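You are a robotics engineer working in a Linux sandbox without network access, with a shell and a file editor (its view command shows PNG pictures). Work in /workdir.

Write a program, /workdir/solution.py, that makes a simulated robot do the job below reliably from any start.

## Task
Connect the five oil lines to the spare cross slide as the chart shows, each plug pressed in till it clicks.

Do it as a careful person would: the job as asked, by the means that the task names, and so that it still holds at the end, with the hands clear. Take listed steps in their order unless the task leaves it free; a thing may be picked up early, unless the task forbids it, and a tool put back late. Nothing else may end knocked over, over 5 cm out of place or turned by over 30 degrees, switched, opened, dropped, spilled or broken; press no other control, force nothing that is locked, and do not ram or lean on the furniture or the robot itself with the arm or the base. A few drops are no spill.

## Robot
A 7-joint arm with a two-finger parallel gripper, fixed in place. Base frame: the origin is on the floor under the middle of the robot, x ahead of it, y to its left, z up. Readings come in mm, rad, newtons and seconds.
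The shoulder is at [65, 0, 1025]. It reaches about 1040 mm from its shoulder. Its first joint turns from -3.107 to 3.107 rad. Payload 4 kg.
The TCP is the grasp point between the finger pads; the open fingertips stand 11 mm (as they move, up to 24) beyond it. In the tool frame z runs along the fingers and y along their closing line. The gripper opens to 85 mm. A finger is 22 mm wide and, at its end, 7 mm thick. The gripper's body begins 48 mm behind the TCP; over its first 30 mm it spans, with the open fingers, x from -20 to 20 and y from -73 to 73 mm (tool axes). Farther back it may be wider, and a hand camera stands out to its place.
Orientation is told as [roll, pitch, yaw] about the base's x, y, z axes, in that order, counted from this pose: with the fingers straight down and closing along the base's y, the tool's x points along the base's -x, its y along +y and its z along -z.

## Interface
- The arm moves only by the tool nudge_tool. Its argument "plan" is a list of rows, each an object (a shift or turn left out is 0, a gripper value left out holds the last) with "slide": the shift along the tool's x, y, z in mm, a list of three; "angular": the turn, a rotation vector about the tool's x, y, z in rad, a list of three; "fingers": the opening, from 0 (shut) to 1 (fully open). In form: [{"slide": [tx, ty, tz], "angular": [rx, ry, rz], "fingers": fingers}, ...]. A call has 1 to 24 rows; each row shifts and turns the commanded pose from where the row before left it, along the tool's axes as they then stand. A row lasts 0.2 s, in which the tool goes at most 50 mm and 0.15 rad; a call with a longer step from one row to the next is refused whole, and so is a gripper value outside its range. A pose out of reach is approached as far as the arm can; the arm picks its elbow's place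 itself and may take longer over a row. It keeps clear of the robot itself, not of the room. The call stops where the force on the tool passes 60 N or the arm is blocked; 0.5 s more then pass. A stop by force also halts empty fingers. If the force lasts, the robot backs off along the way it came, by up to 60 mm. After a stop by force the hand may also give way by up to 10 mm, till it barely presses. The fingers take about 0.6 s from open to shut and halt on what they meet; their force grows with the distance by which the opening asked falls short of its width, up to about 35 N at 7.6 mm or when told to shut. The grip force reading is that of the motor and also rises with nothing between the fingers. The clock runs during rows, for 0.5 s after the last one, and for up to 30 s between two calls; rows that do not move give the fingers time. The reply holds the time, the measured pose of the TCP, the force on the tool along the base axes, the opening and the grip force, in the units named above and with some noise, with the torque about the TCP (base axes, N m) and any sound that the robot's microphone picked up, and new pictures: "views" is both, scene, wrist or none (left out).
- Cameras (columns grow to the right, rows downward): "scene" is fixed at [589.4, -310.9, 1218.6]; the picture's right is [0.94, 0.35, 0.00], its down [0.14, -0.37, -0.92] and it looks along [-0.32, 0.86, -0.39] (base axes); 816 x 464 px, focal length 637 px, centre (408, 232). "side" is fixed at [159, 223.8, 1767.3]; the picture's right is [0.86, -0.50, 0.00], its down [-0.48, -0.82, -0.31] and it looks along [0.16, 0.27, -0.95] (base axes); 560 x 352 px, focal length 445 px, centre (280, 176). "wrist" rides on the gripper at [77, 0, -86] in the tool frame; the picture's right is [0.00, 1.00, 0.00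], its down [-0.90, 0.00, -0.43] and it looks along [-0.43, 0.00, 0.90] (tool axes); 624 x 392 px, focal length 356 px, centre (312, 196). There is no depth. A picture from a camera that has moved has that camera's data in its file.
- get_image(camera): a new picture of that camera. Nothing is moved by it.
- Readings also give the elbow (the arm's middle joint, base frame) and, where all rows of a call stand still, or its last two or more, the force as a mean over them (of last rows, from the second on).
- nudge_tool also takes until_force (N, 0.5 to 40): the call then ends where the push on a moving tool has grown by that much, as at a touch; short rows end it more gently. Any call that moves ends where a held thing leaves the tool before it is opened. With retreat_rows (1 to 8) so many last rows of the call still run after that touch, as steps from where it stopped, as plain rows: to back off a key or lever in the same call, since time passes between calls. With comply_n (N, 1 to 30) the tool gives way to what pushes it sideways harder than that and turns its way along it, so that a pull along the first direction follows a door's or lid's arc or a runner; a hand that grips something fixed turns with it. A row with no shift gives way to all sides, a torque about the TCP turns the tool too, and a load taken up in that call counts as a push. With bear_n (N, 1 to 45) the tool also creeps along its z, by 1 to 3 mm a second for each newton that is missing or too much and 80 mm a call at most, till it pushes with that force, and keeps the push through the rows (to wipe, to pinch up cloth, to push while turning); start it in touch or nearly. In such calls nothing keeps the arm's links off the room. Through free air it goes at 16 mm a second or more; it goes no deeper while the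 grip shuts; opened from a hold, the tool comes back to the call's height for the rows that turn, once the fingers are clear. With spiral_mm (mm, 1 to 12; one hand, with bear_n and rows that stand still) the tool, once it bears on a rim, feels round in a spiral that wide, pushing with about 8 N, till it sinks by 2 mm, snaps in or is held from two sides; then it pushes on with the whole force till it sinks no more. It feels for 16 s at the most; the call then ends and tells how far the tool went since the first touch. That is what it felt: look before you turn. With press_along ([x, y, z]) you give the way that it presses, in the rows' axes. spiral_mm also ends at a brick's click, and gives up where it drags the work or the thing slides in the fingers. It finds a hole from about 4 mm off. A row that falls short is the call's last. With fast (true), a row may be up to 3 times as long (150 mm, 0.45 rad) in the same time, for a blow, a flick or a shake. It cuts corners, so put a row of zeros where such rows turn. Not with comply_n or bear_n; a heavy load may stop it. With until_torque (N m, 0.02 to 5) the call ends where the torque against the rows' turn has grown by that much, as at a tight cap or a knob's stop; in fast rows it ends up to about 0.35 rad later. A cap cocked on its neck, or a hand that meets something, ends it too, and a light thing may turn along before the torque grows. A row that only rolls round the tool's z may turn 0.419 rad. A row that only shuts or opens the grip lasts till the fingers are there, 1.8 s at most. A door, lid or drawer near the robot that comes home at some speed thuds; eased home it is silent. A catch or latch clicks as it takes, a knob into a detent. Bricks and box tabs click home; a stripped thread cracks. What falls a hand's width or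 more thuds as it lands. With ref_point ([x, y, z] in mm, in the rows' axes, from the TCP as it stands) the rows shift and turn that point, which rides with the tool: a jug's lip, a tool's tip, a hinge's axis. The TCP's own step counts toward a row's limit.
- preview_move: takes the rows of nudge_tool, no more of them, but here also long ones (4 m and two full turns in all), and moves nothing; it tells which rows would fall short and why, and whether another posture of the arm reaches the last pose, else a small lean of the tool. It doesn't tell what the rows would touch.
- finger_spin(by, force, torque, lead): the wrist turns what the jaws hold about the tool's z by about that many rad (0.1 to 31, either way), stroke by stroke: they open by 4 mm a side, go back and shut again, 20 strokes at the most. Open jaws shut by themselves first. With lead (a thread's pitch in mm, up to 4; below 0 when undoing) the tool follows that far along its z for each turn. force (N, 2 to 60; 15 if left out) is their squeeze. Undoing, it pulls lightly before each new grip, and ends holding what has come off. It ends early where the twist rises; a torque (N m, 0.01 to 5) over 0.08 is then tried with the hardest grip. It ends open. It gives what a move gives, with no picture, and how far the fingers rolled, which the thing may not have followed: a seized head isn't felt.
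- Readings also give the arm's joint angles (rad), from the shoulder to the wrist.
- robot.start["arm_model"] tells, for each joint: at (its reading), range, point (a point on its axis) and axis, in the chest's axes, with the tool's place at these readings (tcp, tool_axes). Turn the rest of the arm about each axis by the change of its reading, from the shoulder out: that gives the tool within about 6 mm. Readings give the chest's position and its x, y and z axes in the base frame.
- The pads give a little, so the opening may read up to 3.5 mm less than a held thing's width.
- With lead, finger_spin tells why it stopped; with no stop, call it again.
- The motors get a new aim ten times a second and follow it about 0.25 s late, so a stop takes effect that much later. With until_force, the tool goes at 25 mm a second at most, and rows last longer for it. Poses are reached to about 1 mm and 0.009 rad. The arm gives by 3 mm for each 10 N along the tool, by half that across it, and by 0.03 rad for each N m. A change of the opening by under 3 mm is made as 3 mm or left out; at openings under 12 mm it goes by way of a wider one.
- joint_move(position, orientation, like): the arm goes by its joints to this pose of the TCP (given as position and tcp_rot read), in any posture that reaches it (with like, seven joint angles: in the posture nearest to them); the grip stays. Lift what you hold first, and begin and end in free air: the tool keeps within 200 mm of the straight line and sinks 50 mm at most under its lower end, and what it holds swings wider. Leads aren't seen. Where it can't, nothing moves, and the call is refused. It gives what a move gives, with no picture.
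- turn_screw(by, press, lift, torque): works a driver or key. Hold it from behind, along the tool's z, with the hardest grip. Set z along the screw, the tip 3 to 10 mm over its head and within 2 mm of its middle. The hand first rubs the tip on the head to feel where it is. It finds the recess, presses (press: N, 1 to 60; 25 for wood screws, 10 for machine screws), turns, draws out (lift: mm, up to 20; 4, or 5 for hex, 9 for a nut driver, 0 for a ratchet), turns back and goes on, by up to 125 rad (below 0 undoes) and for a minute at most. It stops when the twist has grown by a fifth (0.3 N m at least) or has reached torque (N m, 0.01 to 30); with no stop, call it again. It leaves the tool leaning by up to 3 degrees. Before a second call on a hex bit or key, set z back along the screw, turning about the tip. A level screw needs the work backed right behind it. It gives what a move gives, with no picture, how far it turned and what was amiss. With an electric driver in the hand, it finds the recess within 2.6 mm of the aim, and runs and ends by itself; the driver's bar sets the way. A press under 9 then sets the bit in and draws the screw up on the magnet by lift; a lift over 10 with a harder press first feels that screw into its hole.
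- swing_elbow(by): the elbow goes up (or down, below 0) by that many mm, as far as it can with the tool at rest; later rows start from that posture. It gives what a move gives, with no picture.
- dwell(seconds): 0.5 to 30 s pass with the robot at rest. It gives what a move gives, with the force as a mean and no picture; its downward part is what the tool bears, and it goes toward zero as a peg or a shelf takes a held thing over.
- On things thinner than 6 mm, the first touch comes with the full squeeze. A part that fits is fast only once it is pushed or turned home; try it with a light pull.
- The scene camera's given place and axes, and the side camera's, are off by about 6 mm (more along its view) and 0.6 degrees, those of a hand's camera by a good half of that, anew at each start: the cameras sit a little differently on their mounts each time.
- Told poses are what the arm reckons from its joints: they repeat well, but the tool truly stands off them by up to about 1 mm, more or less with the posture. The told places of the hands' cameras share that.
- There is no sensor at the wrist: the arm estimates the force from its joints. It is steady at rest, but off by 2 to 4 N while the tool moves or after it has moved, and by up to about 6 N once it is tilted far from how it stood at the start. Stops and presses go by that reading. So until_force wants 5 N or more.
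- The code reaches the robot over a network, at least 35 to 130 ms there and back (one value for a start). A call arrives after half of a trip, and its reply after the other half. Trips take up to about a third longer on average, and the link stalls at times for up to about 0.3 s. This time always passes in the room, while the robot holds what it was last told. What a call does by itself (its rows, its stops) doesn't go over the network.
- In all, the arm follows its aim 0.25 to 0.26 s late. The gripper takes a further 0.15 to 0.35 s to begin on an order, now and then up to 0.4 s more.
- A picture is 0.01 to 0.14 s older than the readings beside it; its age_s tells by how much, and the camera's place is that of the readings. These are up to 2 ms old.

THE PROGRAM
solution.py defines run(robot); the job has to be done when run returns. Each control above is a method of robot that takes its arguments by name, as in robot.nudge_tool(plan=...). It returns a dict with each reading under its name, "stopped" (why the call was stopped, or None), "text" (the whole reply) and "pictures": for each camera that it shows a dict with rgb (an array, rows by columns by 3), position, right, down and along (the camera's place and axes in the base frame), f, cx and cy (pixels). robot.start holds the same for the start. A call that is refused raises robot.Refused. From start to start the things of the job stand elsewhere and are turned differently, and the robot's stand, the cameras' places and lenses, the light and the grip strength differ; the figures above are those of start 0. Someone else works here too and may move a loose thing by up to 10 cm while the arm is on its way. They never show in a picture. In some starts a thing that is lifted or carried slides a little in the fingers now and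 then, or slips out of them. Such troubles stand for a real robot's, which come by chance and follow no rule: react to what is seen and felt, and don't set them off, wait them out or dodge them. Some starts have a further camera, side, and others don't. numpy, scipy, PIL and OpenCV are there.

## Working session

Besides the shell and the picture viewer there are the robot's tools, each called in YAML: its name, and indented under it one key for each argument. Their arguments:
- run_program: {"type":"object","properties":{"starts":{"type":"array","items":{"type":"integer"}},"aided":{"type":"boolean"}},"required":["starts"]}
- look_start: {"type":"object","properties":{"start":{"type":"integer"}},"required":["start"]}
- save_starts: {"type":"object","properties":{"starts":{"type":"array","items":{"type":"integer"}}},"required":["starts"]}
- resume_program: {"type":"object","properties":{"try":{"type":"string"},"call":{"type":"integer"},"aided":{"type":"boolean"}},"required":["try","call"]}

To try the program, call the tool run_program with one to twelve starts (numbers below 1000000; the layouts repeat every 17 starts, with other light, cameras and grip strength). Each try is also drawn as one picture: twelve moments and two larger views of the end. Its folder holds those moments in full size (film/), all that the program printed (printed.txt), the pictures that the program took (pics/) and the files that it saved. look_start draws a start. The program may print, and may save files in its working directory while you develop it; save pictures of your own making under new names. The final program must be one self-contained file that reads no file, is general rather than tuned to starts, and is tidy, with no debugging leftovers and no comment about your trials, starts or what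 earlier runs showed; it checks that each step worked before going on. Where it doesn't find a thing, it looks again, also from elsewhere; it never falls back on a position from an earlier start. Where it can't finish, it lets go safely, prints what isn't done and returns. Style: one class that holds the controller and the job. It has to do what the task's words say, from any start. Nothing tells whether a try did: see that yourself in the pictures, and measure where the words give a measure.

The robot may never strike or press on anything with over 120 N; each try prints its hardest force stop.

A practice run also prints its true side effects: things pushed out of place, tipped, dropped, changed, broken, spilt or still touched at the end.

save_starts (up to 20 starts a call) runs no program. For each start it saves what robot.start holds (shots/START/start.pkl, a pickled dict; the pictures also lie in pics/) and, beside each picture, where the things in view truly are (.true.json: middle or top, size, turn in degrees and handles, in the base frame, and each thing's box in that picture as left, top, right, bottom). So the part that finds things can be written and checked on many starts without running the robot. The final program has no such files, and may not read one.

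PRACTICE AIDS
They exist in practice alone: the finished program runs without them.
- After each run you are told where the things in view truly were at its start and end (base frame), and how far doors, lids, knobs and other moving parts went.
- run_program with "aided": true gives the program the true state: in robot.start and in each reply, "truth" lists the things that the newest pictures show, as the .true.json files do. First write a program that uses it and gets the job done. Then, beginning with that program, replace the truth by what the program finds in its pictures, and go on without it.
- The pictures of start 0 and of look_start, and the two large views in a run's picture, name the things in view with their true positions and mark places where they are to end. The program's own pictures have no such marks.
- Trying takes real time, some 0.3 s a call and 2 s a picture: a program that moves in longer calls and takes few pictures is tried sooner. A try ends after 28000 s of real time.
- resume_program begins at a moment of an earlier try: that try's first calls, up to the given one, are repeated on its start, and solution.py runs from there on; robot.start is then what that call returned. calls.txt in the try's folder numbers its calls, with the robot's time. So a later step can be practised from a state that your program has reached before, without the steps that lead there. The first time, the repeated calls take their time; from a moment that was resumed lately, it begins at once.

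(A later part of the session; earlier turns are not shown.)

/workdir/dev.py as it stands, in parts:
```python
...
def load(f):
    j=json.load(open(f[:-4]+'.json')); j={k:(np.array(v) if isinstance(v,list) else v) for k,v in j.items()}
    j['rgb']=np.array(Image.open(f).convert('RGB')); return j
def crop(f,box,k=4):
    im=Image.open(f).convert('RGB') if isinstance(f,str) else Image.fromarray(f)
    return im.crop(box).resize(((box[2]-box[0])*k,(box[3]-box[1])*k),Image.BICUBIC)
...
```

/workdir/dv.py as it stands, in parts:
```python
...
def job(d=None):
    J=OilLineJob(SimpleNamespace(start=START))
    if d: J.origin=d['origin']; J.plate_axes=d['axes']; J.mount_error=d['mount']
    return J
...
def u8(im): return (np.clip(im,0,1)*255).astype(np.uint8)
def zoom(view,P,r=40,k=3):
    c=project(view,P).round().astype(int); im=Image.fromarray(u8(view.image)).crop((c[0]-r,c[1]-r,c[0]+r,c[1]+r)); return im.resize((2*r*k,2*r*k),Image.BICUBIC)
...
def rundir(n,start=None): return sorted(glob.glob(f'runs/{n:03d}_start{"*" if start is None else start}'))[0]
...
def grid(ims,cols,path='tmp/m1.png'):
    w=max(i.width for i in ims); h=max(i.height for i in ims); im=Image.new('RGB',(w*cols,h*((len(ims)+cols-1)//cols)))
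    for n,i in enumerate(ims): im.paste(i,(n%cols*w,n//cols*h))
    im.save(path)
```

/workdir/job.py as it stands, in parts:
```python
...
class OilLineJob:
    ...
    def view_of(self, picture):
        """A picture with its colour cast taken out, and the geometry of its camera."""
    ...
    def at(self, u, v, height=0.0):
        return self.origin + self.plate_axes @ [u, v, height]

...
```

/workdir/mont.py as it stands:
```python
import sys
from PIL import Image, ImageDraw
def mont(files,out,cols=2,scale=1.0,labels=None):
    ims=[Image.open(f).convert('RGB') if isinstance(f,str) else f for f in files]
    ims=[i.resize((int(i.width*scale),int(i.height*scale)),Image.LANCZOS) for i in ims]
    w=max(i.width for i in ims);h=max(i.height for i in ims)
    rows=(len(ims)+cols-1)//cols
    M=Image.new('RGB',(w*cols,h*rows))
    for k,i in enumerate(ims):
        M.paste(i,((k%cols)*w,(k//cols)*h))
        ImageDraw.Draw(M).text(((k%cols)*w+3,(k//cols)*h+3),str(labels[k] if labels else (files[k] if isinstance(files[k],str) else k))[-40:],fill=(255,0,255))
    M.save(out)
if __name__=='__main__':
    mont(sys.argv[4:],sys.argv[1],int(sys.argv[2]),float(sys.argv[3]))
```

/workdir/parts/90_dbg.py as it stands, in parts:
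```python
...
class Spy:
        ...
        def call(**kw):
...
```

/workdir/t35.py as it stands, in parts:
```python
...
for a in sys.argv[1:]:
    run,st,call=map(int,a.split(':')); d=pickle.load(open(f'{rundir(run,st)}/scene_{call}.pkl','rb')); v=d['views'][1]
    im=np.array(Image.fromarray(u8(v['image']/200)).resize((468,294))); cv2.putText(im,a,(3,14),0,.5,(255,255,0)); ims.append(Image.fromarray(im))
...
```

```bash
cd /workdir; for s in 102 106; do python sum.py 32 $s | cut -c1-270 | head -30; done
```

```text
== 032_start102
  ok E(1)
  # 85 yellow->3 | 98 saw [223 136 9] h3 d10 s0.82  | 106 pick ok #0 cost 1.4 risk 0.2 tilt 55/1 head -45 trail 40 open 18.5 | ! 108 row 10:  [434.4, 399.7, 869.8  | ! 111 row 7:  [614.4, 405.3, 780.8 
  # 113 yellow->3 | 123 saw [226 137 8] h50 d0 s0.84  | 131 pick ok #0 cost 7.0 risk 5.3 tilt 65/1 head -45 trail 40 open 18.5 | ! 134 row 1: DROP
  # 136 yellow->3 | 144 saw [110 16 19] h-30 d7 s0.85  | 151 pick ok #0 cost 11.6 risk 1.8 ASIDE PINCH 40 [95 39 31]>[285 80 9] tilt 65/-1 head 0 trail 40 open 2.8
  # 157 yellow->3 | 168 saw [208 78 8] h84 d0 s0.87  | 176 pick ok #0 cost 5.0 risk 1.1 tilt 75/-1 head -45 trail 40 open 16.1 | ! 178 row 10:  [452.6, 390.3, 863.5 
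  # 183 yellow->3 | 194 saw [207 76 8] h84 d-0 s0.87  | missed [-0.5 -0.4 1.6] 8.0 | 204 pick FAILED #0 cost 7.3 risk 5.4 tilt 45/1 head -45 trail 40 open 32.9
  # 204 yellow->3 | 212 saw [200 102 11] h106 d8 s0.84  | 220 pick ok #0 cost 6.8 risk 5.1 tilt 55/1 head -45 trail 40 open 17.1 | ! 222 row 15:  [441.9, 401.5, 864.7 
  ok D(1) 4(1) 5(1)
  # 463 white->C | 472 saw [280 102 8] h2 d0 s0.89  | 480 pick ok #0 cost 6.3 risk 1.8 tilt 65/1 head -165 trail -48 open 16.1 | tilt 1 rim -0.2 taps 6.8 at [0.7 0] press 6.3 [-1 -2 27] z2; press 9.6 [-2 -3 51] z1; shoulder 5.6 5.2; DRAWN z2;
  # 595 white->C | 607 saw [221 91 10] h33 d3 s0.90  | 615 pick ok #0 cost 9.3 risk 4.9 tilt 65/1 head -165 trail -48 open 16.1 | tilt 7 rim -0.5 taps 4.8 at [1.6 0.3] press 11.8 [-2 -3 29] z8; press 7.3 [-2 -2 50] click z0; ! 693 row 3: DROP | shoulder 9.3 2.9; DRAWN z
  # 725 white->C | 735 saw [215 88 8] h41 d0 s0.87  | ! 742 row 9:  [560.5, 374.0, 780.6  | missed [-8 0.3 13.4] 32.9 | 744 pick FAILED #0 cost 11.3 risk 6.8 tilt 55/1 head -165 trail -48 open 32.5 | RF
  # 758 white->C | 768 saw [216 90 8] h44 d-0 s0.87  | ! 775 row 9:  [565.1, 376.3, 780.7  | missed [-6 3.1 13.5] 33.6 | 777 pick FAILED #0 cost 11.5 risk 6.8 tilt 55/-1 head -165 trail -48 open 33.6
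  # 790 white->C | 800 saw [215 91 8] h45 d0 s0.86  | ! 807 row 9:  [568.3, 374.7, 780.5  | missed [-5.3 -0.6 12.2] 32.9 | 809 pick FAILED #0 cost 10.8 risk 6.1 tilt 65/-1 head -165 trail -48 open 32.9
  # 822 white->C | 832 saw [214 93 8] h48 d-0 s0.88  | ! 839 row 10:  [569.5, 376.6, 780.1  | missed [-5.1 -0.1 12.3] 33.2 | 841 pick FAILED #0 cost 10.6 risk 6.0 tilt 65/1 head -165 trail -48 open 33.2
  ok A(1) 2(1)
  # 992 red->1 | 1005 saw [174 170 8] h101 d-0 s0.70 [153 168 8] h93 d-0 s0.68  | 1012 pick ok #0 cost 8.3 risk 0.6 ASIDE PINCH 150 [165 22 3]>[330 100 9] tilt 45/1 head 0 trail 25 open 2.8
  ok 1(1)
  # 1118 red->B | 1128 saw [-240 55 8] h-170 d-0 s0.84  | 1136 pick ok #0 cost 8.7 risk 0.0 ASIDE PINCH 86 [-163 77 21]>[-256 49 9] tilt 65/1 head 0 trail 165 open 2.8
  # 1155 red->B | 1165 saw [-249 72 8] h-169 d0 s0.83  | 1174 pick ok #0 cost 8.7 risk 0.4 ASIDE tilt 75/1 head 0 trail -180 open 18.5
  # 1192 red->B | 1202 saw [-237 5 8] h-145 d0 s0.81  | 1211 pick ok #0 cost 8.7 risk 0.9 ASIDE tilt 85/-1 head 0 trail 165 open 18.5
  # 1229 red->B | 1239 saw [-252 48 8] h-165 d0 s0.83  | missed [-3 -0.9 -3] 32.9 | 1247 pick FAILED #0 cost 8.9 risk 4.1 tilt 45/1 head 0 trail -99 open 32.9
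  ok B(1)
  EMPTY {'C', '3'} TRUE 1:2 B:2 2:2 A:2 3:None E:2 4:2 D:2 5:2 C:None
  # 1339 yellow->3 | 1348 saw [198 95 8] h116 d0 s0.64  | 1356 pick ok #0 cost 12.3 risk 5.2 ASIDE tilt 75/1 head 0 trail 30 open 16.8
  # 1369 yellow->3 | 1381 saw [238 158 8] h71 d0 s0.77  | 1389 pick ok #0 cost 9.9 risk 0.4 ASIDE tilt 65/-1 head 0 trail 30 open 17.5
  # 1401 yellow->3 | 1413 saw [242 160 8] h69 d0 s0.79  | 1421 pick ok #0 cost 10.7 risk 1.8 tilt 45/-1 head 0 trail 40 open 17.5 | ! 1424 row 16:  [377.2, 426.6, 843.9 
  # 1441 yellow->3 | 1453 saw [240 88 8] h72 d-0 s0.76  | 1460 pick ok #0 cost 13.4 risk 3.3 ASIDE PINCH 0 [240 88 8]>[279 129 9] tilt 85/-1 head 0 trail 15 open 16.1 | ! 1465 thud [412.7, 390.7, 963.9 
  # 1472 yellow->3 | 1483 saw [232 46 10] h34 d6 s0.77  | 1490 pick ok #0 cost 12.1 risk 1.4 ASIDE PINCH 0 [232 46 10]>[279 129 9] tilt 85/-1 head 0 trail 15 open 16.8 | ! 1491 row 5: DROP
  # 1501 yellow->3 | 1512 saw [230 47 10] h34 d5 s0.77  | 1519 pick ok #0 cost 11.9 risk 1.5 ASIDE PINCH 0 [230 47 10]>[260 175 9] tilt 65/1 head 0 trail 30 open 0.0 | ! 1520 row 3: DROP
== 032_start106
  ok E(1) 3(2) D(1)
  # 216 green->4 | 226 saw [172 155 8] h53 d-0 s0.85  | 234 pick ok #0 cost 3.3 risk 1.9 tilt 65/1 head -30 trail 83 open 18.5 | ! 236 row 6:  [649.8, 288.8, 909.2 
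  # 252 green->4 | 264 saw [170 162 8] h-22 d-0 s0.79  | 272 pick ok #0 cost 11.9 risk 6.3 tilt 85/-1 head -60 trail 83 open 18.1 | ! 274 row 11:  [540.5, 206.9, 860.5 
  # 290 green->4 | 302 saw [174 154 8] h-57 d0 s0.83  | 309 pick ok #0 cost 9.5 risk 0.4 ASIDE PINCH 71 [136 162 46]>[217 225 9] tilt 45/1 head 0 trail 30 open 2.3 | ! 310 row 7:  [698.4, 296.1, 859.7 
  # 320 green->4 | 330 saw [146 179 8] h-41 d0 s0.86  | 337 pick ok #0 cost 12.4 risk 2.9 ASIDE PINCH 55 [121 188 38]>[217 225 9] tilt 65/-1 head 0 trail 30 open 2.7 | ! 339 row 8:  [759.4, 293.0, 833.7 
  # 350 green->4 | 360 saw [187 196 8] h-62 d-0 s0.84  | 367 pick ok #0 cost 11.0 risk 1.0 ASIDE PINCH 54 [153 208 27]>[186 264 9] tilt 65/-1 head 0 trail 45 open 2.7 | ! 368 row 10:  [735.6, 324.5, 841.5 
  # 379 green->4 | 389 saw [136 224 8] h-24 d0 s0.80  | 396 pick ok #0 cost 10.9 risk 1.1 ASIDE PINCH 0 [136 224 8]>[217 225 9] tilt 65/1 head 0 trail 30 open 18.5 | ! 397 row 3: DROP
  ok 5(1) C(1) A(1) 2(1)
  # 679 red->1 | 689 saw [357 82 8] h127 d-0 s0.80 [324 62 8] h123 d-0 s0.80  | 697 pick ok #0 cost 6.3 risk 0.7 tilt 45/1 head 165 trail 165 open 18.5 | ! 698 row 6: DROP
  # 708 red->1 | 718 saw [324 62 8] h123 d0 s0.80 [361 95 8] h122 d-0 s0.79  | 726 pick ok #0 cost 6.2 risk 0.7 tilt 45/1 head 165 trail 165 open 18.5 | ! 727 thud row 12: DROP
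  # 737 red->1 | 747 saw [334 58 8] h144 d0 s0.77 [345 83 8] h155 d0 s0.75  | 754 pick ok #0 cost 8.5 risk 1.3 ASIDE PINCH 38 [364 36 3]>[250 100 9] tilt 65/1 head 0 trail 111 open 2.7
  ok 1(1)
  # 843 red->B | 851 saw [-192 39 8] h142 d0 s0.80  | 859 pick ok #0 cost 7.0 risk 0.4 ASIDE tilt 85/1 head 0 trail 165 open 18.5
  # 874 red->B | 882 saw [-242 50 8] h160 d0 s0.81  | 889 pick ok #0 cost 9.4 risk 0.4 ASIDE PINCH 37 [-208 35 8]>[-237 95 9] tilt 85/1 head 0 trail 110 open 2.7
  # 905 red->B | 913 saw [-229 75 8] h145 d0 s0.84  | 921 pick ok #0 cost 9.6 risk 0.8 ASIDE tilt 65/-1 head 0 trail 165 open 16.0
  # 936 red->B | 944 saw [-253 49 8] h161 d-0 s0.83  | 951 pick ok #0 cost 10.5 risk 0.4 ASIDE PINCH 38 [-218 36 9]>[-237 95 9] tilt 85/1 head 0 trail 110 open 2.7
  # 967 red->B | 975 saw [-231 76 8] h146 d-0 s0.83  | ! 982 row 10:  [366.5, 476.9, 774.8  | missed [5.6 -11.9 8.3] 33.2 | 984 pick FAILED #0 cost 9.4 risk 3.2 tilt 45/1 head -135 trail -99 open 33.2
  # 995 red->B | 1003 saw [-231 75 8] h143 d0 s0.80  | 1011 pick ok #0 cost 10.2 risk 0.9 ASIDE tilt 75/-1 head 0 trail 165 open 16.0
  EMPTY {'B', '4'} TRUE 1:0 B:None 2:0 A:0 3:0 E:0 4:None D:0 5:0 C:0
  # 1038 green->4 | 1048 saw [144 215 8] h-16 d0 s0.82  | 1055 pick ok #0 cost 8.5 risk 0.5 ASIDE PINCH 56 [109 198 27]>[217 225 9] tilt 45/1 head 0 trail 30 open 2.7
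  # 1071 green->4 | 1083 saw [202 185 8] h-65 d-0 s0.85  | 1090 pick ok #0 cost 9.0 risk 0.4 ASIDE PINCH 55 [166 196 24]>[186 264 9] tilt 45/1 head 0 trail 45 open 2.3 | ! 1091 row 10:  [734.5, 328.2, 844.7 
  # 1101 green->4 | 1111 saw [168 217 8] h-45 d-0 s0.84  | 1118 pick ok #0 cost 9.3 risk 0.4 ASIDE PINCH 55 [131 217 25]>[217 225 9] tilt 45/1 head 0 trail 30 open 2.7 | ! 1119 row 11:  [742.9, 306.3, 845.3 
  # 1132 green->4 | 1144 saw [175 210 8] h-51 d-0 s0.83  | 1151 pick ok #0 cost 10.4 risk 0.9 ASIDE PINCH 70 [129 203 32]>[217 225 9] tilt 45/1 head 0 trail 30 open 2.7 | ! 1152 row 9:  [713.3, 312.0, 858.3 
  # 1165 green->4 | 1177 saw [180 205 8] h-58 d-0 s0.84  | 1184 pick ok #0 cost 10.5 risk 0.2 ASIDE PINCH 55 [144 214 26]>[217 225 9] tilt 65/1 head 0 trail 70 open 2.7 | ! 1185 row 16:  [752.3, 293.8, 844.9 
  # 1195 green->4 | 1207 saw [175 207 8] h-54 d-0 s0.84  | 1214 pick ok #0 cost 11.8 risk 1.2 ASIDE PINCH 71 [128 200 28]>[217 225 9] tilt 65/-1 head 0 trail 30 open 2.7 | ! 1215 row 11:  [712.7, 312.0, 857.9 
  # 1226 red->B | 1234 saw [-252 49 8] h159 d-0 s0.81  | 1241 pick ok #0 cost 8.7 risk 0.1 ASIDE PINCH 37 [-218 35 9]>[-237 95 9] tilt 85/1 head 0 trail 110 open 2.7
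  # 1257 red->B | 1265 saw [-225 83 8] h140 d0 s0.81  | 1273 pick ok #0 cost 8.1 risk 0.9 ASIDE tilt 75/-1 head 0 trail 165 open 16.0
  # 1288 red->B | 1296 saw [-254 49 8] h164 d0 s0.82  | 1304 pick ok #0 cost 10.0 risk 0.4 ASIDE PINCH 38 [-219 35 10]>[-237 95 9] tilt 85/1 head 0 trail 110 open 3.1
  # 1321 red->B | 1329 saw [-231 77 8] h146 d0 s0.84  | 1337 pick ok #0 cost 9.8 risk 1.4 ASIDE tilt 85/1 head 0 trail 165 open 16.4
```

```bash
cd /workdir && for s in 104 108 111 117 112 105; do python sum.py 32 $s | sed -E 's/ head 0 trail/ tr/; s/ pick ok #0//; s/ \| [0-9]+ saw/ saw/; s/ open [0-9.]+//' | cut -c1-190 | head -24; done
```

```text
== 032_start104
  ok E(1) 3(1) D(1 sh3.7 -0.1) 4(1) 5(1) C(1) A(1)
  # 550 blue->2 saw [-231 108 8] h-149 d0 s0.85  | 568 cost 7.9 risk 0.4 ASIDE tilt 85/1 tr 180
  ok 2(1) 1(2)
  # 733 red->B saw [-240 53 8] h-169 d0 s0.85  | 749 cost 7.9 risk 0.4 ASIDE tilt 85/1 tr 180
  # 766 red->B saw [-260 -2 8] h-161 d0 s0.82  | 782 cost 8.4 risk 0.5 ASIDE tilt 85/-1 tr 165
  ok B(1 sh5.2 0.6)
  EMPTY set() TRUE 1:1 B:1 2:1 A:1 3:1 E:1 4:1 D:1 5:1 C:1 |All five lines are connected. |SEATED 12345ABCDE 1480.1 141
== 032_start108
  # 23 yellow->E saw [224 54 8] h84 d0 s0.87 [186 58 8] h86 d0 s0.82  | 41 cost 4.4 risk 0.6 tilt 55/1 head -120 trail 15 | tilt 4 rim 0.1 taps 0.4 0.1 0.8 0.5 0.6 1.0 1.5 5.4 at [-2.5 -1.8]
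  # 170 yellow->E | ! 172 SHORT [456.7, 354.4, 979.5 [1.9 0.6 1.2 2.2 -0.6 -0.1 3] saw [104 88 58] h-144 d1 s0.83  | 190 cost 4.3 risk 0.8 tilt 65/-1 head 180 trail 15 | tilt 4 rim 0.1 taps 
  ok 3(3 RF) D(3 RF) 4(1) 5(1)
  # 572 white->C saw [244 167 9] h37 d10 s0.90  | ! 591 row 9:  [713.2, 343.4, 781.0  | missed [-2.7 5.8 12.4] 32.8 | 593 pick FAILED #0 cost 7.5 risk 5.5 tilt 45/1 head 180 trail -48
  # 604 white->C saw [248 175 9] h43 d8 s0.86  | ! 623 row 9:  [718.3, 343.1, 781.0  | missed [-4.3 2.3 12.7] 32.5 | 625 pick FAILED #0 cost 7.6 risk 5.6 tilt 45/1 head 180 trail -48
  # 636 white->C saw [249 177 9] h43 d8 s0.86  | ! 655 row 9:  [724.7, 343.2, 781.6  | missed [-2.6 2 11.5] 33.2 | 657 pick FAILED #0 cost 8.7 risk 5.8 tilt 55/1 head -165 trail -48
  # 668 white->C saw [250 177 9] h45 d7 s0.87  | ! 687 row 9:  [723.5, 344.2, 779.9  | missed [-2.3 3.1 10.6] 32.8 | 689 pick FAILED #0 cost 8.2 risk 6.3 tilt 45/1 head 180 trail -48
  # 700 white->C saw [253 182 9] h42 d8 s0.88  | ! 719 row 9:  [729.5, 344.3, 780.7  | missed [-2.2 1.8 11.4] 32.8 | 721 pick FAILED #0 cost 8.8 risk 6.8 tilt 45/1 head 180 trail -48
  # 732 white->C saw [254 184 10] h41 d7 s0.88  | ! 751 row 10:  [729.8, 346.3, 779.6  | missed [-4.2 2.9 10.8] 32.8 | 753 pick FAILED #0 cost 8.8 risk 6.8 tilt 45/1 head 180 trail -48
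  ok A(1)
  # 834 CLEAR 2 of yellow | 853 cost 6.1 risk 1.7 ASIDE PINCH 0 [-22 13 58]>[-57 10 57] tilt 45/1 tr 0 | ! 854 row 4:  [396.8, 443.0, 825.3 
  # 856 CLEAR 2 of yellow | 874 cost 6.0 risk 1.8 ASIDE PINCH 0 [-22 12 56]>[-63 24 57] tilt 45/-1 tr 0 | ! 875 row 5:  [405.1, 445.4, 822.9  | RF
  # 877 CLEAR 2 of yellow | 896 cost 9.9 risk 6.5 ASIDE PINCH 0 [-31 -2 52]>[-74 15 57] tilt 85/-1 tr 0 | ! 897 row 4:  [408.8, 433.2, 825.5 
  # 899 blue->2 saw [-269 235 8] h120 d-0 s0.76  | 917 cost 5.1 risk 0.4 tilt 35/1 head -105 trail 126 | tilt 14 rim -0.4 taps 0.0 0.5 0.5 1.0 2.0 3.4 at [3.7 -1.4] press 8.1 [-3 -2 27] z3; 
  # 1031 CLEAR 2 of yellow | 1051 cost 4.9 risk 0.5 ASIDE PINCH 0 [-14 -22 96]>[35 -13 88] tilt 65/1 tr 0
  # 1055 CLEAR 2 of yellow | 1074 cost 2.3 risk 1.5 ASIDE PINCH 0 [5 -26 74]>[57 -33 66] tilt 125/1 tr 0
  ok 2(9 sh4.8 -0.3) 1(1) B(1 sh5.0 -0.2)
  EMPTY {'C'} TRUE 1:1 B:1 2:1 A:1 3:1 E:1 4:1 D:1 5:1 C:None | RF
  # 1442 CLEAR C of red | 1460 cost 3.9 risk 1.8 ASIDE PINCH 0 [-7 83 68]>[-35 93 60] tilt 125/1 tr 0
  # 1464 CLEAR C of red | 1482 cost 3.9 risk 2.1 ASIDE PINCH 0 [-8 83 69]>[-43 98 61] tilt 125/-1 tr 0
  # 1497 white->C saw [243 160 8] h41 d0 s0.89  | 1517 cost 8.6 risk 0.4 ASIDE tilt 75/1 tr 15
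  # 1533 white->C saw [261 53 8] h23 d0 s0.88  | 1551 cost 8.1 risk 0.8 tilt 45/1 head -30 trail -48 | ! 1552 row 3: DROP
  ok C(1)
== 032_start111
  ok E(1) 3(3) D(3 sh4.9 0.9) 4(1) 5(1) C(1)
  # 488 blue->A saw [-199 77 8] h80 d0 s0.68 [-178 77 8] h85 d0 s0.66  | 504 cost 6.7 risk 0.7 ASIDE PINCH 53 [-208 26 3]>[-330 100 9] tilt 85/1 tr 148
  ok A(1)
  # 597 blue->2 saw [-157 175 9] h165 d10 s0.80  | 615 cost 4.4 risk 0.1 tilt 65/1 head -135 trail 126 | tilt 5 rim 2.0 taps 7.0 at [0.8 -0.1] press 5.3 [-2 1 26] z2; press 7.5 [2 3 21] clic
  # 699 blue->2 saw [-154 180 13] h-173 d27 s0.70  | 715 cost 4.3 risk 0.6 tilt 35/1 head 150 trail 126 | tilt 2 rim 4.6 taps 9.8 at [-0.2 -0.6] press -0.3 [-2 -2 23] click z0; left z2
  ok 1(1) B(3 sh9.9 -0.1)
  EMPTY {'4'} TRUE 1:1 B:1 2:3 A:1 3:1 E:1 4:1 D:1 5:1 C:1
  # 959 green->4 saw  | 993 saw  | 999 saw  | 1012 saw  | 1020 saw  | 1040 saw  | NO PLAN
  # 1048 green->4 saw  | 1082 saw  | 1088 saw  | 1101 saw  | 1109 saw  | 1129 saw  | NO PLAN
  # 1137 green->4 saw  | 1171 saw  | 1177 saw  | 1190 saw  | 1198 saw  | 1218 saw  | NO PLAN
  # 1226 green->4 saw  | 1260 saw  | 1266 saw  | 1279 saw  | 1287 saw  | 1307 saw  | NO PLAN
  # 1315 green->4 saw  | 1349 saw  | 1355 saw  | 1368 saw  | 1376 saw  | 1396 saw  | NO PLAN
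  # 1404 green->4 saw  | 1438 saw  | 1444 saw  | 1457 saw  | 1465 saw  | 1485 saw  | NO PLAN
  EMPTY {'4'} TRUE 1:1 B:1 2:3 A:1 3:1 E:1 4:1 D:1 5:1 C:1 |Not done: no plug is pressed home in 4 |SEATED 1235ABCDE 2475.0 310
== 032_start117
  ok E(1)
  # 82 yellow->3 saw [333 83 17] h-163 d-7 s0.64  | missed [1.7 -2.7 3.9] 0.0 | 105 pick FAILED #0 cost 4.2 risk 1.0 tilt 75/-1 head -15 trail 40
  # 105 yellow->3 saw [331 85 9] h24 d23 s0.84  | 121 cost 1.8 risk 0.5 tilt 45/1 head 150 trail 40 | ! 124 row 8:  [413.4, 310.1, 871.3 
  # 130 yellow->3 saw [254 49 8] h24 d0 s0.76  | missed [-0.1 1.2 3] 5.6 | 148 pick FAILED #0 cost 3.5 risk 2.2 tilt 35/1 head 150 trail 40
  # 148 yellow->3 | ! 154 SHORT [460.8, 210.3, 965.5 [1.9 0.7 1.6 2.3 -1.3 0.3 0.9] saw [246 53 8] h10 d0 s0.82  | 165 cost 6.3 risk 4.7 tilt 65/1 head -30 trail 40 | tilt 2 rim -0.4 taps 6.
  ok D(1) 4(2) 5(3) C(3) A(2) 2(1) 1(3) B(1)
  EMPTY set() TRUE 1:0 B:0 2:0 A:0 3:0 E:0 4:0 D:0 5:0 C:0 |All five lines are connected. |SEATED 12345ABCDE 1341.1 138
== 032_start112
  ok E(1) 3(1) D(5)
  # 269 green->4 saw [275 82 12] h10 d24 s0.77  | 289 cost 0.8 risk 0.1 tilt 45/1 head -30 trail 83 | tilt 1 rim -8.9 taps NOT IN
  ok 4(1) 5(3) C(1) A(1 RF)
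  # 628 blue->2 saw [-297 201 8] h144 d9 s0.78  | missed [-0.1 0.2 0.8] 5.1 | 648 pick FAILED #0 cost 3.8 risk 1.8 tilt 45/1 head -120 trail 126
  ok 2(1)
  # 732 red->1 saw [296 147 8] h43 d-0 s0.70 [311 133 8] h53 d0 s0.69  | 749 cost 8.9 risk 0.6 ASIDE PINCH 53 [258 110 3]>[410 100 9] tilt 65/1 tr 36
  ok 1(3)
  # 849 red->B saw [-251 46 9] h-166 d9 s0.85  | ! 864 row 3:  [388.1, 530.4, 804.9  | missed [51.3 -29.2 39.3] 34.0 | 866 pick FAILED #0 cost 7.6 risk 3.7 tilt 35/1 head -165 trail -99
  ok B(1)
  EMPTY set() TRUE 1:0 B:0 2:0 A:0 3:0 E:0 4:0 D:0 5:0 C:0 |All five lines are connected. |SEATED 12345ABCDE 1569.6 144
== 032_start105
  ok E(3 sh4.7 -2.0)
  # 133 yellow->3 saw [201 229 8] h23 d0 s0.78  | missed [4.2 -0.3 5.8] 32.8 | 153 pick FAILED #0 cost 6.8 risk 5.2 tilt 45/1 head -45 trail 40
  ok 3(1) D(1)
  # 300 green->4 saw [286 178 8] h10 d0 s0.82  | 320 cost 2.2 risk 1.2 tilt 65/1 head -45 trail 83 | tilt 9 rim -0.9 taps 0.0 0.2 -0.1 0.2 0.1 0.2 0.3 0.4 0.2 8.8 at [6.1 -1] press 8.0 [-1 -
  # 465 green->4 saw [23 34 24] h-160 d22 s0.75  | 480 cost 13.4 risk 1.2 ASIDE PINCH 116 [132 39 48]>[195 213 9] tilt 65/-1 tr 30
  ok 4(1) 5(1)
  # 624 CLEAR C of yellow | 643 cost 2.4 risk 1.3 ASIDE PINCH 0 [26 72 67]>[9 37 59] tilt 85/1 tr 0 | ! 644 row 5:  [395.6, 420.0, 826.9 
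  # 657 white->C saw [283 85 13] h7 d11 s0.87  | 675 cost 4.4 risk 1.1 tilt 55/1 head 180 trail -48 | ! 676 row 4: DROP
  # 687 white->C saw [275 79 12] h11 d20 s0.86  | 705 cost 4.3 risk 1.5 tilt 35/1 head 180 trail -48 | tilt 1 rim 0.7 taps 7.9 at [0.5 -0.9] press 5.9 [-1 -2 26] z2; press 7.3 [-4 -1 25] cli
  # 802 white->C saw [238 75 12] h66 d12 s0.92  | 820 cost 6.7 risk 0.6 tilt 35/1 head -165 trail -48 | ! 826 SHORT [423.5, 432.7, 874.1 [1.7 1.7 2.2 1.5 -1.5 1.7 -3.1]
  # 848 white->C saw [237 70 12] h69 d13 s0.90  | 869 pick ok #1 cost 7.2 risk 1.2 tilt 35/1 head -165 trail -48 | ! 875 SHORT [420.0, 434.4, 872.9 [1.7 1.8 2.3 1.5 -1.5 1.7 -3.1]
  ok C(1 sh1.6 -0.6) A(1) 2(2) 1(1)
  # 1231 red->B saw [-166 -19 10] h158 d8 s0.75  | 1248 cost 8.4 risk 1.7 ASIDE tilt 85/1 tr 165
  # 1266 red->B saw [-178 -2 10] h144 d7 s0.76  | 1285 cost 8.7 risk 0.1 ASIDE tilt 75/-1 tr 165
  # 1303 red->B saw [-189 5 8] h142 d0 s0.73  | 1320 cost 8.1 risk 0.4 ASIDE tilt 85/1 tr 165
  ok B(3)
  EMPTY set() TRUE 1:0 B:0 2:0 A:0 3:0 E:0 4:0 D:0 5:0 C:0 |All five lines are connected. |SEATED 12345ABCDE 2372.1 201
```

```bash
cd /workdir && cat > t51.py <<'E'
from dv import *
"""views of scenes: run:start:call[:view]"""
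ims=[]
for a in sys.argv[1:]:
    x=list(map(int,a.split(':'))); run,st,call=x[:3]; f=f'{rundir(run,st)}/scene_{call}.pkl'
    d=pickle.load(open(f if os.path.exists(f) else f.replace('scene_','sock_'),'rb'))
    for i in (x[3:] or (0,1,2)):
        im=Image.fromarray(u8(d['views'][i]['image']/200.)).crop((92,0,532,330)); ims.append(im)
grid(ims,3)
E
python t51.py 32:102:98:0:1 32:102:123:1 32:106:226:0:1 32:106:302:1
```

```text
(no output)
```

View /workdir/tmp/m1.png

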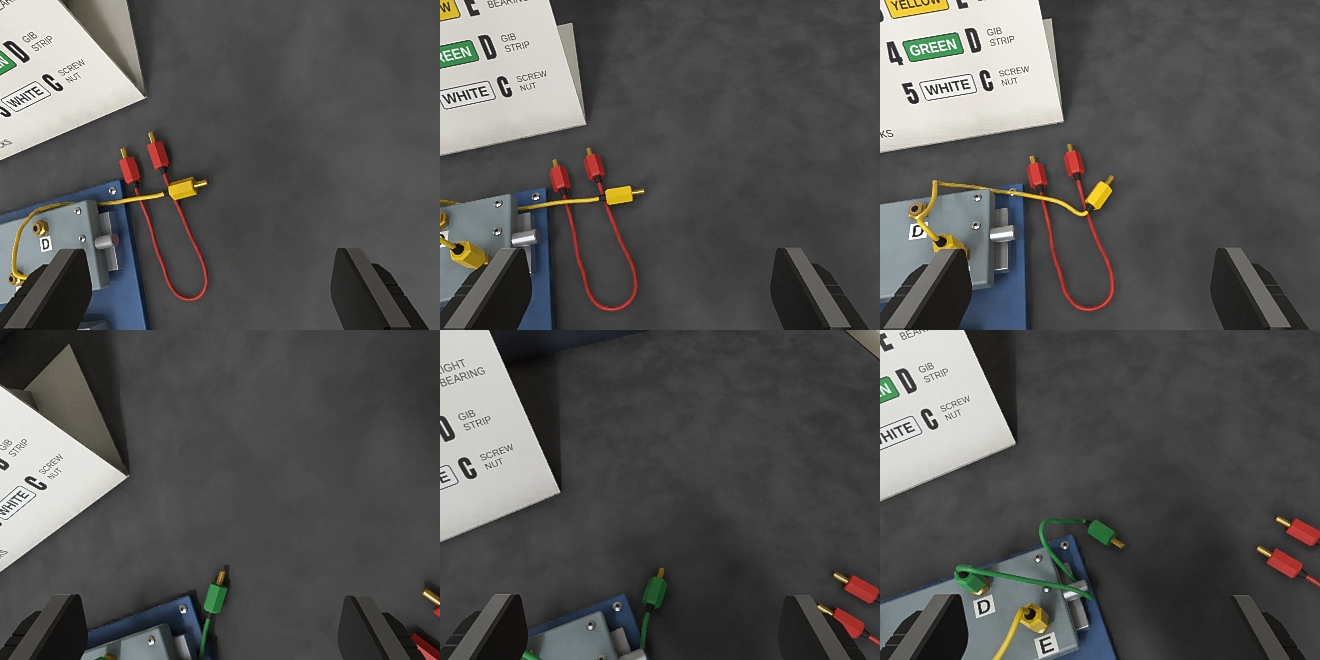

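```bash
cd /workdir; ls runs/032_start104/pics | grep -c scene; ls runs/032_start104/film; cat t38.py
```

```text
70
00_0s.png
01_109s.png
02_230s.png
03_386s.png
04_537s.png
05_732s.png
06_845s.png
07_1029s.png
08_1152s.png
09_1218s.png
10_1423s.png
11_1480s.png
import re,glob,sys,numpy as np
PORTS = {'1': (-72, 0), '2': (-36, 0), '3': (0, 0), '4': (36, 0), '5': (72, 0),'A': (-95, 80), 'B': (-52, 130), 'C': (0, 80), 'D': (52, 130), 'E': (95, 80)}
w=lambda a:(a+180)%360-180
rows=[]
for r in sys.argv[1:]:
  for d in sorted(glob.glob(f'runs/{int(r):03d}_*')):
    blocks=re.split(r'# \d+ t=\d+ ',open(d+'/printed.txt').read())[1:]; last={}; done=set()
    for b in blocks:
        c,p=re.match(r'(\w+)->(\w)',b).groups(); m=re.search(r'tilt (\d+)/(-?1) head (-?\d+) trail (-?\d+) spin (-?\d+)',b)
        s=re.search(r'saw \[ *(-?\d+)\.? +(-?\d+)\.? +(-?\d+)\.? *\] h(-?\d+)',b)
        if c in last and last[c][0]!=p and c not in done:
            done.add(c); p0,(ti,fl,h,t,sp)=last[c]
            if s:
                x=np.array([int(s[1]),int(s[2])])-PORTS[p0]; rows.append((p0,sp,f'{d[5:].replace("_start",":")} t{ti}/{fl} head {h} trail {t} spin {sp} r {np.hypot(*x):.0f} dir {w(np.degrees(np.arctan2(x[1],x[0]))-t):.0f} h {w(int(s[4])-t)}'))
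            else: rows.append((p0,sp,f'{d[5:]} head {h} trail {t} spin {sp} unseen'))
        if m and 'ASIDE' not in b and c not in done: last[c]=p,tuple(map(int,m.groups()))
for r in sorted(rows):
    if r[0] in 'AB12': print(r[0],r[2])
for p in 'ED5': print(p,[(r[1],int(r[2].split(' r ')[1].split()[0])) for r in sorted(rows) if r[0]==p and ' r ' in r[2]])
```

```bash
cd /workdir && for s in 102 105 108 111; do echo == $s; grep -B6 -A1 -E "DRAWN|left z[1-9]" runs/032_start$s/printed.txt | grep -E "^# .*->|tilt -?[0-9]+ +rim|DRAWN|line near" | sed -E 's/ +/ /g; s/ eased [-0-9.]+//g; s/nudge_tool stopped.*//' | cut -c1-230; done; python t38.py 30 31 32 | tail -3 | cut -c1-420; python t38.py 32 | head -16 | cut -c1-70 | paste - -
```

```text
== 102
 tilt 1 rim 0.1 taps 7.2 at [-0.3 -1. ] press 3.7 [ 0. -1. 12.] click z0; z0; left z0
# 463 t=887 white->C
 tilt 1 rim -0.2 taps 6.8 at [0.7 0. ] press 6.3 [-1. -2. 27.] z2; z2; press 9.6 [-2. -3. 51.] z1; z1; shoulder 5.6 5.2; DRAWN z2;# 595 t=1083 white->C
 tilt 7 rim -0.5 taps 4.8 at [1.6 0.3] press 11.8 [-2. -3. 29.] z8; z8; press 7.3 [-2. -2. 50.] click z0; z0; ! 693 
 shoulder 9.3 2.9; DRAWN z0; ! 703 nudge_tool pop [405.4, 527.6, 835.7] [-2.3, 0.3, 0.1] 
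# 725 t=1275 white->C
== 105
 tilt 1 rim -0.8 taps 7.3 at [0.4 0.7] press 3.8 [-2. -1. 23.] click z0; z0; left z0
# 300 t=448 green->4
 tilt 9 rim -0.9 taps 0.0 0.2 -0.1 0.2 0.1 0.2 0.3 0.4 0.2 8.8 at [ 6.1 -1. ] press 8.0 [-1. -3. 29.] z4; z4; press -4.4 [ 0. 0. -0.];; shoulder -7.0 -5.1; DRAWN;# 465 t=652 green->4
 line near socket yellow 55 [-4.8 -8.2 -4.4]
# 687 t=1092 white->C
 tilt 1 rim 0.7 taps 7.9 at [ 0.5 -0.9] press 5.9 [-1. -2. 26.] z2; z2; press 7.3 [-4. -1. 25.] click z2; z2; shoulder 3.1 4.2; DRAWN z3; ! 782 nudge_tool pop [407.8, 459.5, 843.2] [0.1, 0.2, -2.0] 
 line near socket yellow 61 [-4.6 -7.8 -3.8]
== 108
# 23 t=37 yellow->E
 tilt 4 rim 0.1 taps 0.4 0.1 0.8 0.5 0.6 1.0 1.5 5.4 at [-2.5 -1.8] press 5.1 [-3. -2. 26.] z2; z2; press -2.4 [-0. 0. 1.] z-2; z-2; shoulder -5.5 -5.8; DRAWN z-2;# 170 t=204 yellow->E
# 899 t=1537 blue->2
 tilt 14 rim -0.4 taps 0.0 0.5 0.5 1.0 2.0 3.4 at [ 3.7 -1.4] press 8.1 [-3. -2. 27.] z3; z4; press -2.1 [ 0. -0. -0.] z-7; z-7; shoulder -5.4 -5.4; DRAWN z-7; line near socket yellow 102 [3.6 0.7 0.4]
== 111
 tilt 0 rim 0.4 taps 7.6 at [1.2 0.2] press 4.0 [-1. 0. 14.] click z0; z0; ! 585 swing_elbow SHORT [332.7, 444.1, 809.5] [-0.2, 0.3, -3.4] [ 1.6 1. 0.1 1.8 1.4 1.1 -2.8]
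# 597 t=968 blue->2
 tilt 5 rim 2.0 taps 7.0 at [ 0.8 -0.1] press 5.3 [-2. 1. 26.] z2; z2; press 7.5 [ 2. 3. 21.] click z2; ! 670 
 z3; shoulder 3.7 4.2; DRAWN z3; ! 683 nudge_tool pop [320.1, 346.5, 836.1] [0.8, -3.0, -3.7] 
# 699 t=1114 blue->2
 tilt 2 rim 4.6 taps 9.8 at [-0.2 -0.6] press -0.3 [-2. -2. 23.] click z0; z1; left z2
# 762 t=1210 red->1
E [(-190, 148), (-155, 91), (-138, 183), (-116, 140), (-79, 128), (-43, 189), (41, 82), (42, 80), (59, 88), (60, 191), (61, 184), (64, 176), (64, 218), (65, 216), (74, 95), (75, 104), (80, 235), (80, 79), (81, 238), (86, 221), (97, 115), (97, 226), (120, 245), (181, 197)]
D [(51, 210), (52, 211), (52, 228), (55, 200), (55, 154), (55, 123), (56, 202), (60, 210), (67, 241), (67, 239), (67, 258), (71, 208), (74, 229), (80, 223), (92, 237), (93, 183), (112, 269), (113, 252), (113, 241), (116, 240), (117, 231), (120, 229), (122, 216), (203, 243)]
5 [(-199, 154), (-169, 206), (-168, 225), (-167, 141), (-163, 239), (-158, 144), (-154, 234), (-153, 209), (-145, 237), (-140, 220), (-139, 160), (-139, 140), (-131, 220), (-126, 210), (-123, 232), (-118, 182), (-112, 196), (-112, 240), (-107, 126), (-100, 125), (-49, 176), (-22, 177), (190, 241)]
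1 032:117 t85/-1 head -165 trail 165 spin -206 r 238 dir -54 h -55	1 032:112 t45/-1 head -120 trail 165 spin -154 r 185 dir 1 h 29
1 032:102 t55/-1 head -120 trail 165 spin -139 r 177 dir -3 h 25	1 032:106 t45/1 head 165 trail 165 spin 59 r 126 dir -3 h -23
1 032:105 t35/1 head 165 trail 165 spin 71 r 96 dir 26 h -7	1 032:104 t35/-1 head -120 trail 165 spin 120 r 176 dir -3 h 26
1 032:108 t65/-1 head -135 trail 165 spin 129 r 138 dir -17 h 23	1 032:111 t45/-1 head -135 trail 165 spin 157 r 122 dir -13 h 33
A 032:112 t45/-1 head -105 trail 150 spin -199 r 235 dir -1 h -6	A 032:104 t45/-1 head -120 trail 180 spin -190 r 139 dir -12 h 31
A 032:106 t65/-1 head -60 trail 165 spin -168 r 214 dir 4 h 25	A 032:105 t45/-1 head -45 trail 180 spin -145 r 211 dir 4 h 27
A 032:102 t45/1 head -60 trail 165 spin -135 r 225 dir -6 h -14	A 032:117 t35/1 head 30 trail 165 spin -25 r 96 dir 25 h -25
A 032:111 t65/-1 head -135 trail 150 spin 90 r 113 dir -27 h 15	E [(-138, 183), (-116, 140), (-43, 189), (59, 88), (80, 79), (81, 238)
```

```bash
cd /workdir && cat > t52.py <<'E'
"""landing table with handedness (side of the other plug), from logs and true positions"""
import re,glob,sys,pickle,numpy as np
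PORTS = {'1': (-72, 0), '2': (-36, 0), '3': (0, 0), '4': (36, 0), '5': (72, 0),'A': (-95, 80), 'B': (-52, 130), 'C': (0, 80), 'D': (52, 130), 'E': (95, 80)}
w=lambda a:(a+180)%360-180
rows=[]
for r in sys.argv[1:]:
  for d in sorted(glob.glob(f'runs/{int(r):03d}_*')):
    blocks=re.split(r'# \d+ t=\d+ ',open(d+'/printed.txt').read())[1:]; last={}; done=set()
    for b in blocks:
        c,p=re.match(r'(\w+)->(\w)',b).groups(); m=re.search(r'(\d+) pick ok.*tilt (\d+)/(-?1) head (-?\d+) trail (-?\d+) spin (-?\d+)',b)
        S=re.findall(r'\[ *(-?\d+)\.? +(-?\d+)\.? +(-?\d+)\.? *\] h(-?\d+)',b.split('true')[0]); S=np.array(S,float)
        if c in last and last[c][0]!=p and c not in done:
            done.add(c); p0,(n,ti,fl,h,t,sp),side,h0=last[c]
            if len(S):
                x=S[0,:2]-PORTS[p0]; rows.append((p0,side,int(np.hypot(*x)),f'{d[6:].replace("_start",":")} t{ti}/{fl} ask {w(t+180-h)} sp {sp} dir {w(np.degrees(np.arctan2(x[1],x[0]))-t):.0f} h {w(int(S[0,3])-t)}'))
        if m and 'ASIDE' not in b and c not in done:
            g=tuple(map(int,m.groups())); side='?'
            if len(S)==2 and glob.glob(d+'/joints.pkl'):
                L=pickle.load(open(d+'/joints.pkl','rb')); st=pickle.load(open(sorted(glob.glob(d+'/state_*.pkl'))[0],'rb'))
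                P=np.array([e[4] for e in L if e[0]==g[0]][0]); q=((P-st['origin'])@st['plate_axes'])[:2]
                i=np.argmin(np.linalg.norm(S[:,:2]-q,axis=1)); a=np.radians(S[i,3]); o=S[1-i,:2]-S[i,:2]
                side='L' if np.cos(a)*o[1]-np.sin(a)*o[0]>0 else 'R'
            last[c]=p,g,side,0
for r in sorted(rows):
    if r[1]!='?': print(*r)
E
python t52.py 31 32 | cut -c1-58 | paste - - | column -t -s$'\t'
```

```text
bash: column: command not found
```

```bash
cd /workdir && python t52.py 31 32 | awk '{printf "%-56s%s", $0, (NR%2?"| ":"\n")}'
```

```text
1 L 95 32:105 t35/1 ask -180 sp 71 dir 26 h -7          | 1 L 122 32:111 t45/-1 ask 120 sp 157 dir -13 h 33       
1 L 176 32:104 t35/-1 ask 105 sp 120 dir -3 h 26        | 1 L 184 32:112 t45/-1 ask 105 sp -154 dir 1 h 29        
1 R 126 32:106 t45/1 ask -180 sp 59 dir -3 h -23        | 1 R 138 32:108 t65/-1 ask 120 sp 129 dir -17 h 23       
1 R 176 32:102 t55/-1 ask 105 sp -139 dir -3 h 25       | 2 L 128 31:100 t35/1 ask -150 sp 80 dir 31 h -11        
2 L 128 31:101 t45/1 ask -165 sp 86 dir 28 h -13        | 2 R 127 31:86 t45/1 ask -165 sp 63 dir 11 h -11         
2 R 130 31:92 t35/1 ask -150 sp 56 dir 13 h -12         | 2 R 165 31:90 t55/-1 ask 135 sp -242 dir -10 h 29       
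2 R 173 31:99 t45/-1 ask 90 sp -193 dir -2 h 36         | 2 R 179 31:97 t65/1 ask 105 sp 128 dir -15 h 33         
5 L 125 32:104 t85/-1 ask -135 sp -100 dir 20 h -38     | 5 L 139 31:97 t55/-1 ask -120 sp -139 dir 10 h -34      
5 L 176 31:101 t45/-1 ask -90 sp -22 dir 10 h -8        | 5 L 196 31:92 t75/-1 ask -165 sp -112 dir -3 h -30      
5 L 205 32:111 t65/1 ask -105 sp -169 dir -5 h -29      | 5 L 209 31:86 t45/-1 ask -105 sp -126 dir -3 h -24      
5 L 209 31:99 t45/-1 ask -105 sp -153 dir -5 h -21      | 5 L 219 32:112 t45/-1 ask -90 sp -131 dir 3 h -25       
5 L 231 32:102 t45/-1 ask -120 sp -123 dir 11 h -13     | 5 R 141 31:94 t65/1 ask -105 sp -167 dir 0 h -41        
5 R 144 32:106 t45/-1 ask -90 sp -158 dir 28 h -29      | 5 R 160 31:100 t65/-1 ask -120 sp -139 dir 6 h -41      
5 R 176 31:90 t55/-1 ask -165 sp -49 dir 9 h -19        | 5 R 220 32:117 t55/-1 ask -135 sp -140 dir 1 h -22      
5 R 239 32:108 t75/-1 ask -135 sp -112 dir 29 h 22      | A L 224 32:102 t45/1 ask 45 sp -135 dir -6 h -14        
A R 95 32:117 t35/1 ask -45 sp -25 dir 25 h -25         | A R 138 32:104 t45/-1 ask 120 sp -190 dir -12 h 31      
A R 210 32:105 t45/-1 ask 45 sp -145 dir 4 h 27         | A R 214 32:106 t65/-1 ask 45 sp -168 dir 4 h 25         
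A R 235 32:112 t45/-1 ask 75 sp -199 dir -1 h -6        | B L 148 31:99 t35/1 ask -180 sp 170 dir 12 h -12        
B R 165 31:97 t45/-1 ask 90 sp 153 dir -26 h -6         | B R 188 31:101 t35/1 ask -165 sp -54 dir 42 h -18       
D L 122 32:106 t45/1 ask 30 sp 55 dir -18 h 23          | D L 228 32:112 t45/-1 ask 0 sp 52 dir -12 h 10          
D L 237 31:101 t55/1 ask 15 sp 92 dir -2 h -12          | D L 238 32:105 t55/-1 ask 0 sp 67 dir -3 h -5           
D L 240 31:100 t45/1 ask 15 sp 67 dir -10 h -20         | D L 242 31:99 t35/1 ask -15 sp 203 dir 4 h -5           
D L 257 32:117 t45/1 ask 15 sp 67 dir -12 h -19         | D L 269 31:86 t55/1 ask 15 sp 112 dir -9 h -11          
D R 153 31:90 t35/1 ask 45 sp 55 dir 10 h 57            | D R 202 31:94 t45/1 ask 30 sp 56 dir 1 h 31             
D R 209 32:111 t45/1 ask 30 sp 60 dir 3 h 25            | D R 211 32:104 t65/-1 ask 15 sp 52 dir -9 h 28          
D R 222 32:102 t35/1 ask 0 sp 80 dir -8 h 12            | D R 228 31:97 t35/1 ask 0 sp 120 dir 3 h 20             
D R 228 32:108 t45/1 ask -15 sp 74 dir 7 h 26           | D R 240 31:92 t45/1 ask 0 sp 113 dir -4 h 6             
E L 79 31:101 t45/1 ask 45 sp 42 dir -27 h 27           | E L 79 32:106 t45/1 ask 45 sp 80 dir -27 h 21           
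E L 88 32:111 t45/-1 ask 60 sp 59 dir -33 h 15          | E L 115 32:104 t45/-1 ask 30 sp 97 dir -12 h 29         
E L 127 31:90 t65/-1 ask -135 sp -79 dir 34 h -15       | E L 182 32:105 t65/1 ask -90 sp -138 dir 25 h -7        
E L 184 31:94 t45/-1 ask 60 sp 61 dir -32 h -5          | E L 196 31:99 t55/1 ask -45 sp 181 dir 2 h -27          
E L 215 31:92 t55/-1 ask 15 sp 65 dir -11 h -31         | E L 218 31:97 t35/1 ask 15 sp 64 dir -9 h 17            
E L 225 32:112 t65/-1 ask 0 sp 97 dir -10 h -27         | E L 234 31:100 t55/-1 ask 30 sp 80 dir -5 h 9           
E L 238 32:117 t65/-1 ask 30 sp 81 dir -14 h -178       | E L 244 31:86 t55/-1 ask 0 sp 120 dir 4 h 23            
E R 139 32:102 t55/-1 ask -120 sp -116 dir 9 h -12      | 
```

```bash
cd /workdir && cat > t53.py <<'E'
from dv import *
"""scene pictures near the plate: run:start:index..."""
ims=[]
for a in sys.argv[1:]:
    x=list(map(int,a.split(':'))); d=rundir(x[0],x[1]); fs=sorted(glob.glob(d+'/pics/*_scene.png')); J=job(); vars(J).update(pickle.load(open(sorted(glob.glob(d+'/state_*.pkl'))[0],'rb')))
    for i in x[2:]:
        m=json.load(open(fs[i][:-3]+'json')); m=m.get('camera') if isinstance(m.get('camera'),dict) else m
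        v=J.view_of({**m,'rgb':np.array(Image.open(fs[i]).convert('RGB'))}); P=J.at(float(os.environ.get('U',110)),80,80); r=int(150*v.f/np.linalg.norm(P-v.place)); ims.append(zoom(v,P,r,1).resize((320,320)))
grid(ims,4)
E
python t53.py 32:106:1:3 32:111:1:3 32:102:1:3 31:101:1:3
```

```text
(no output)
```

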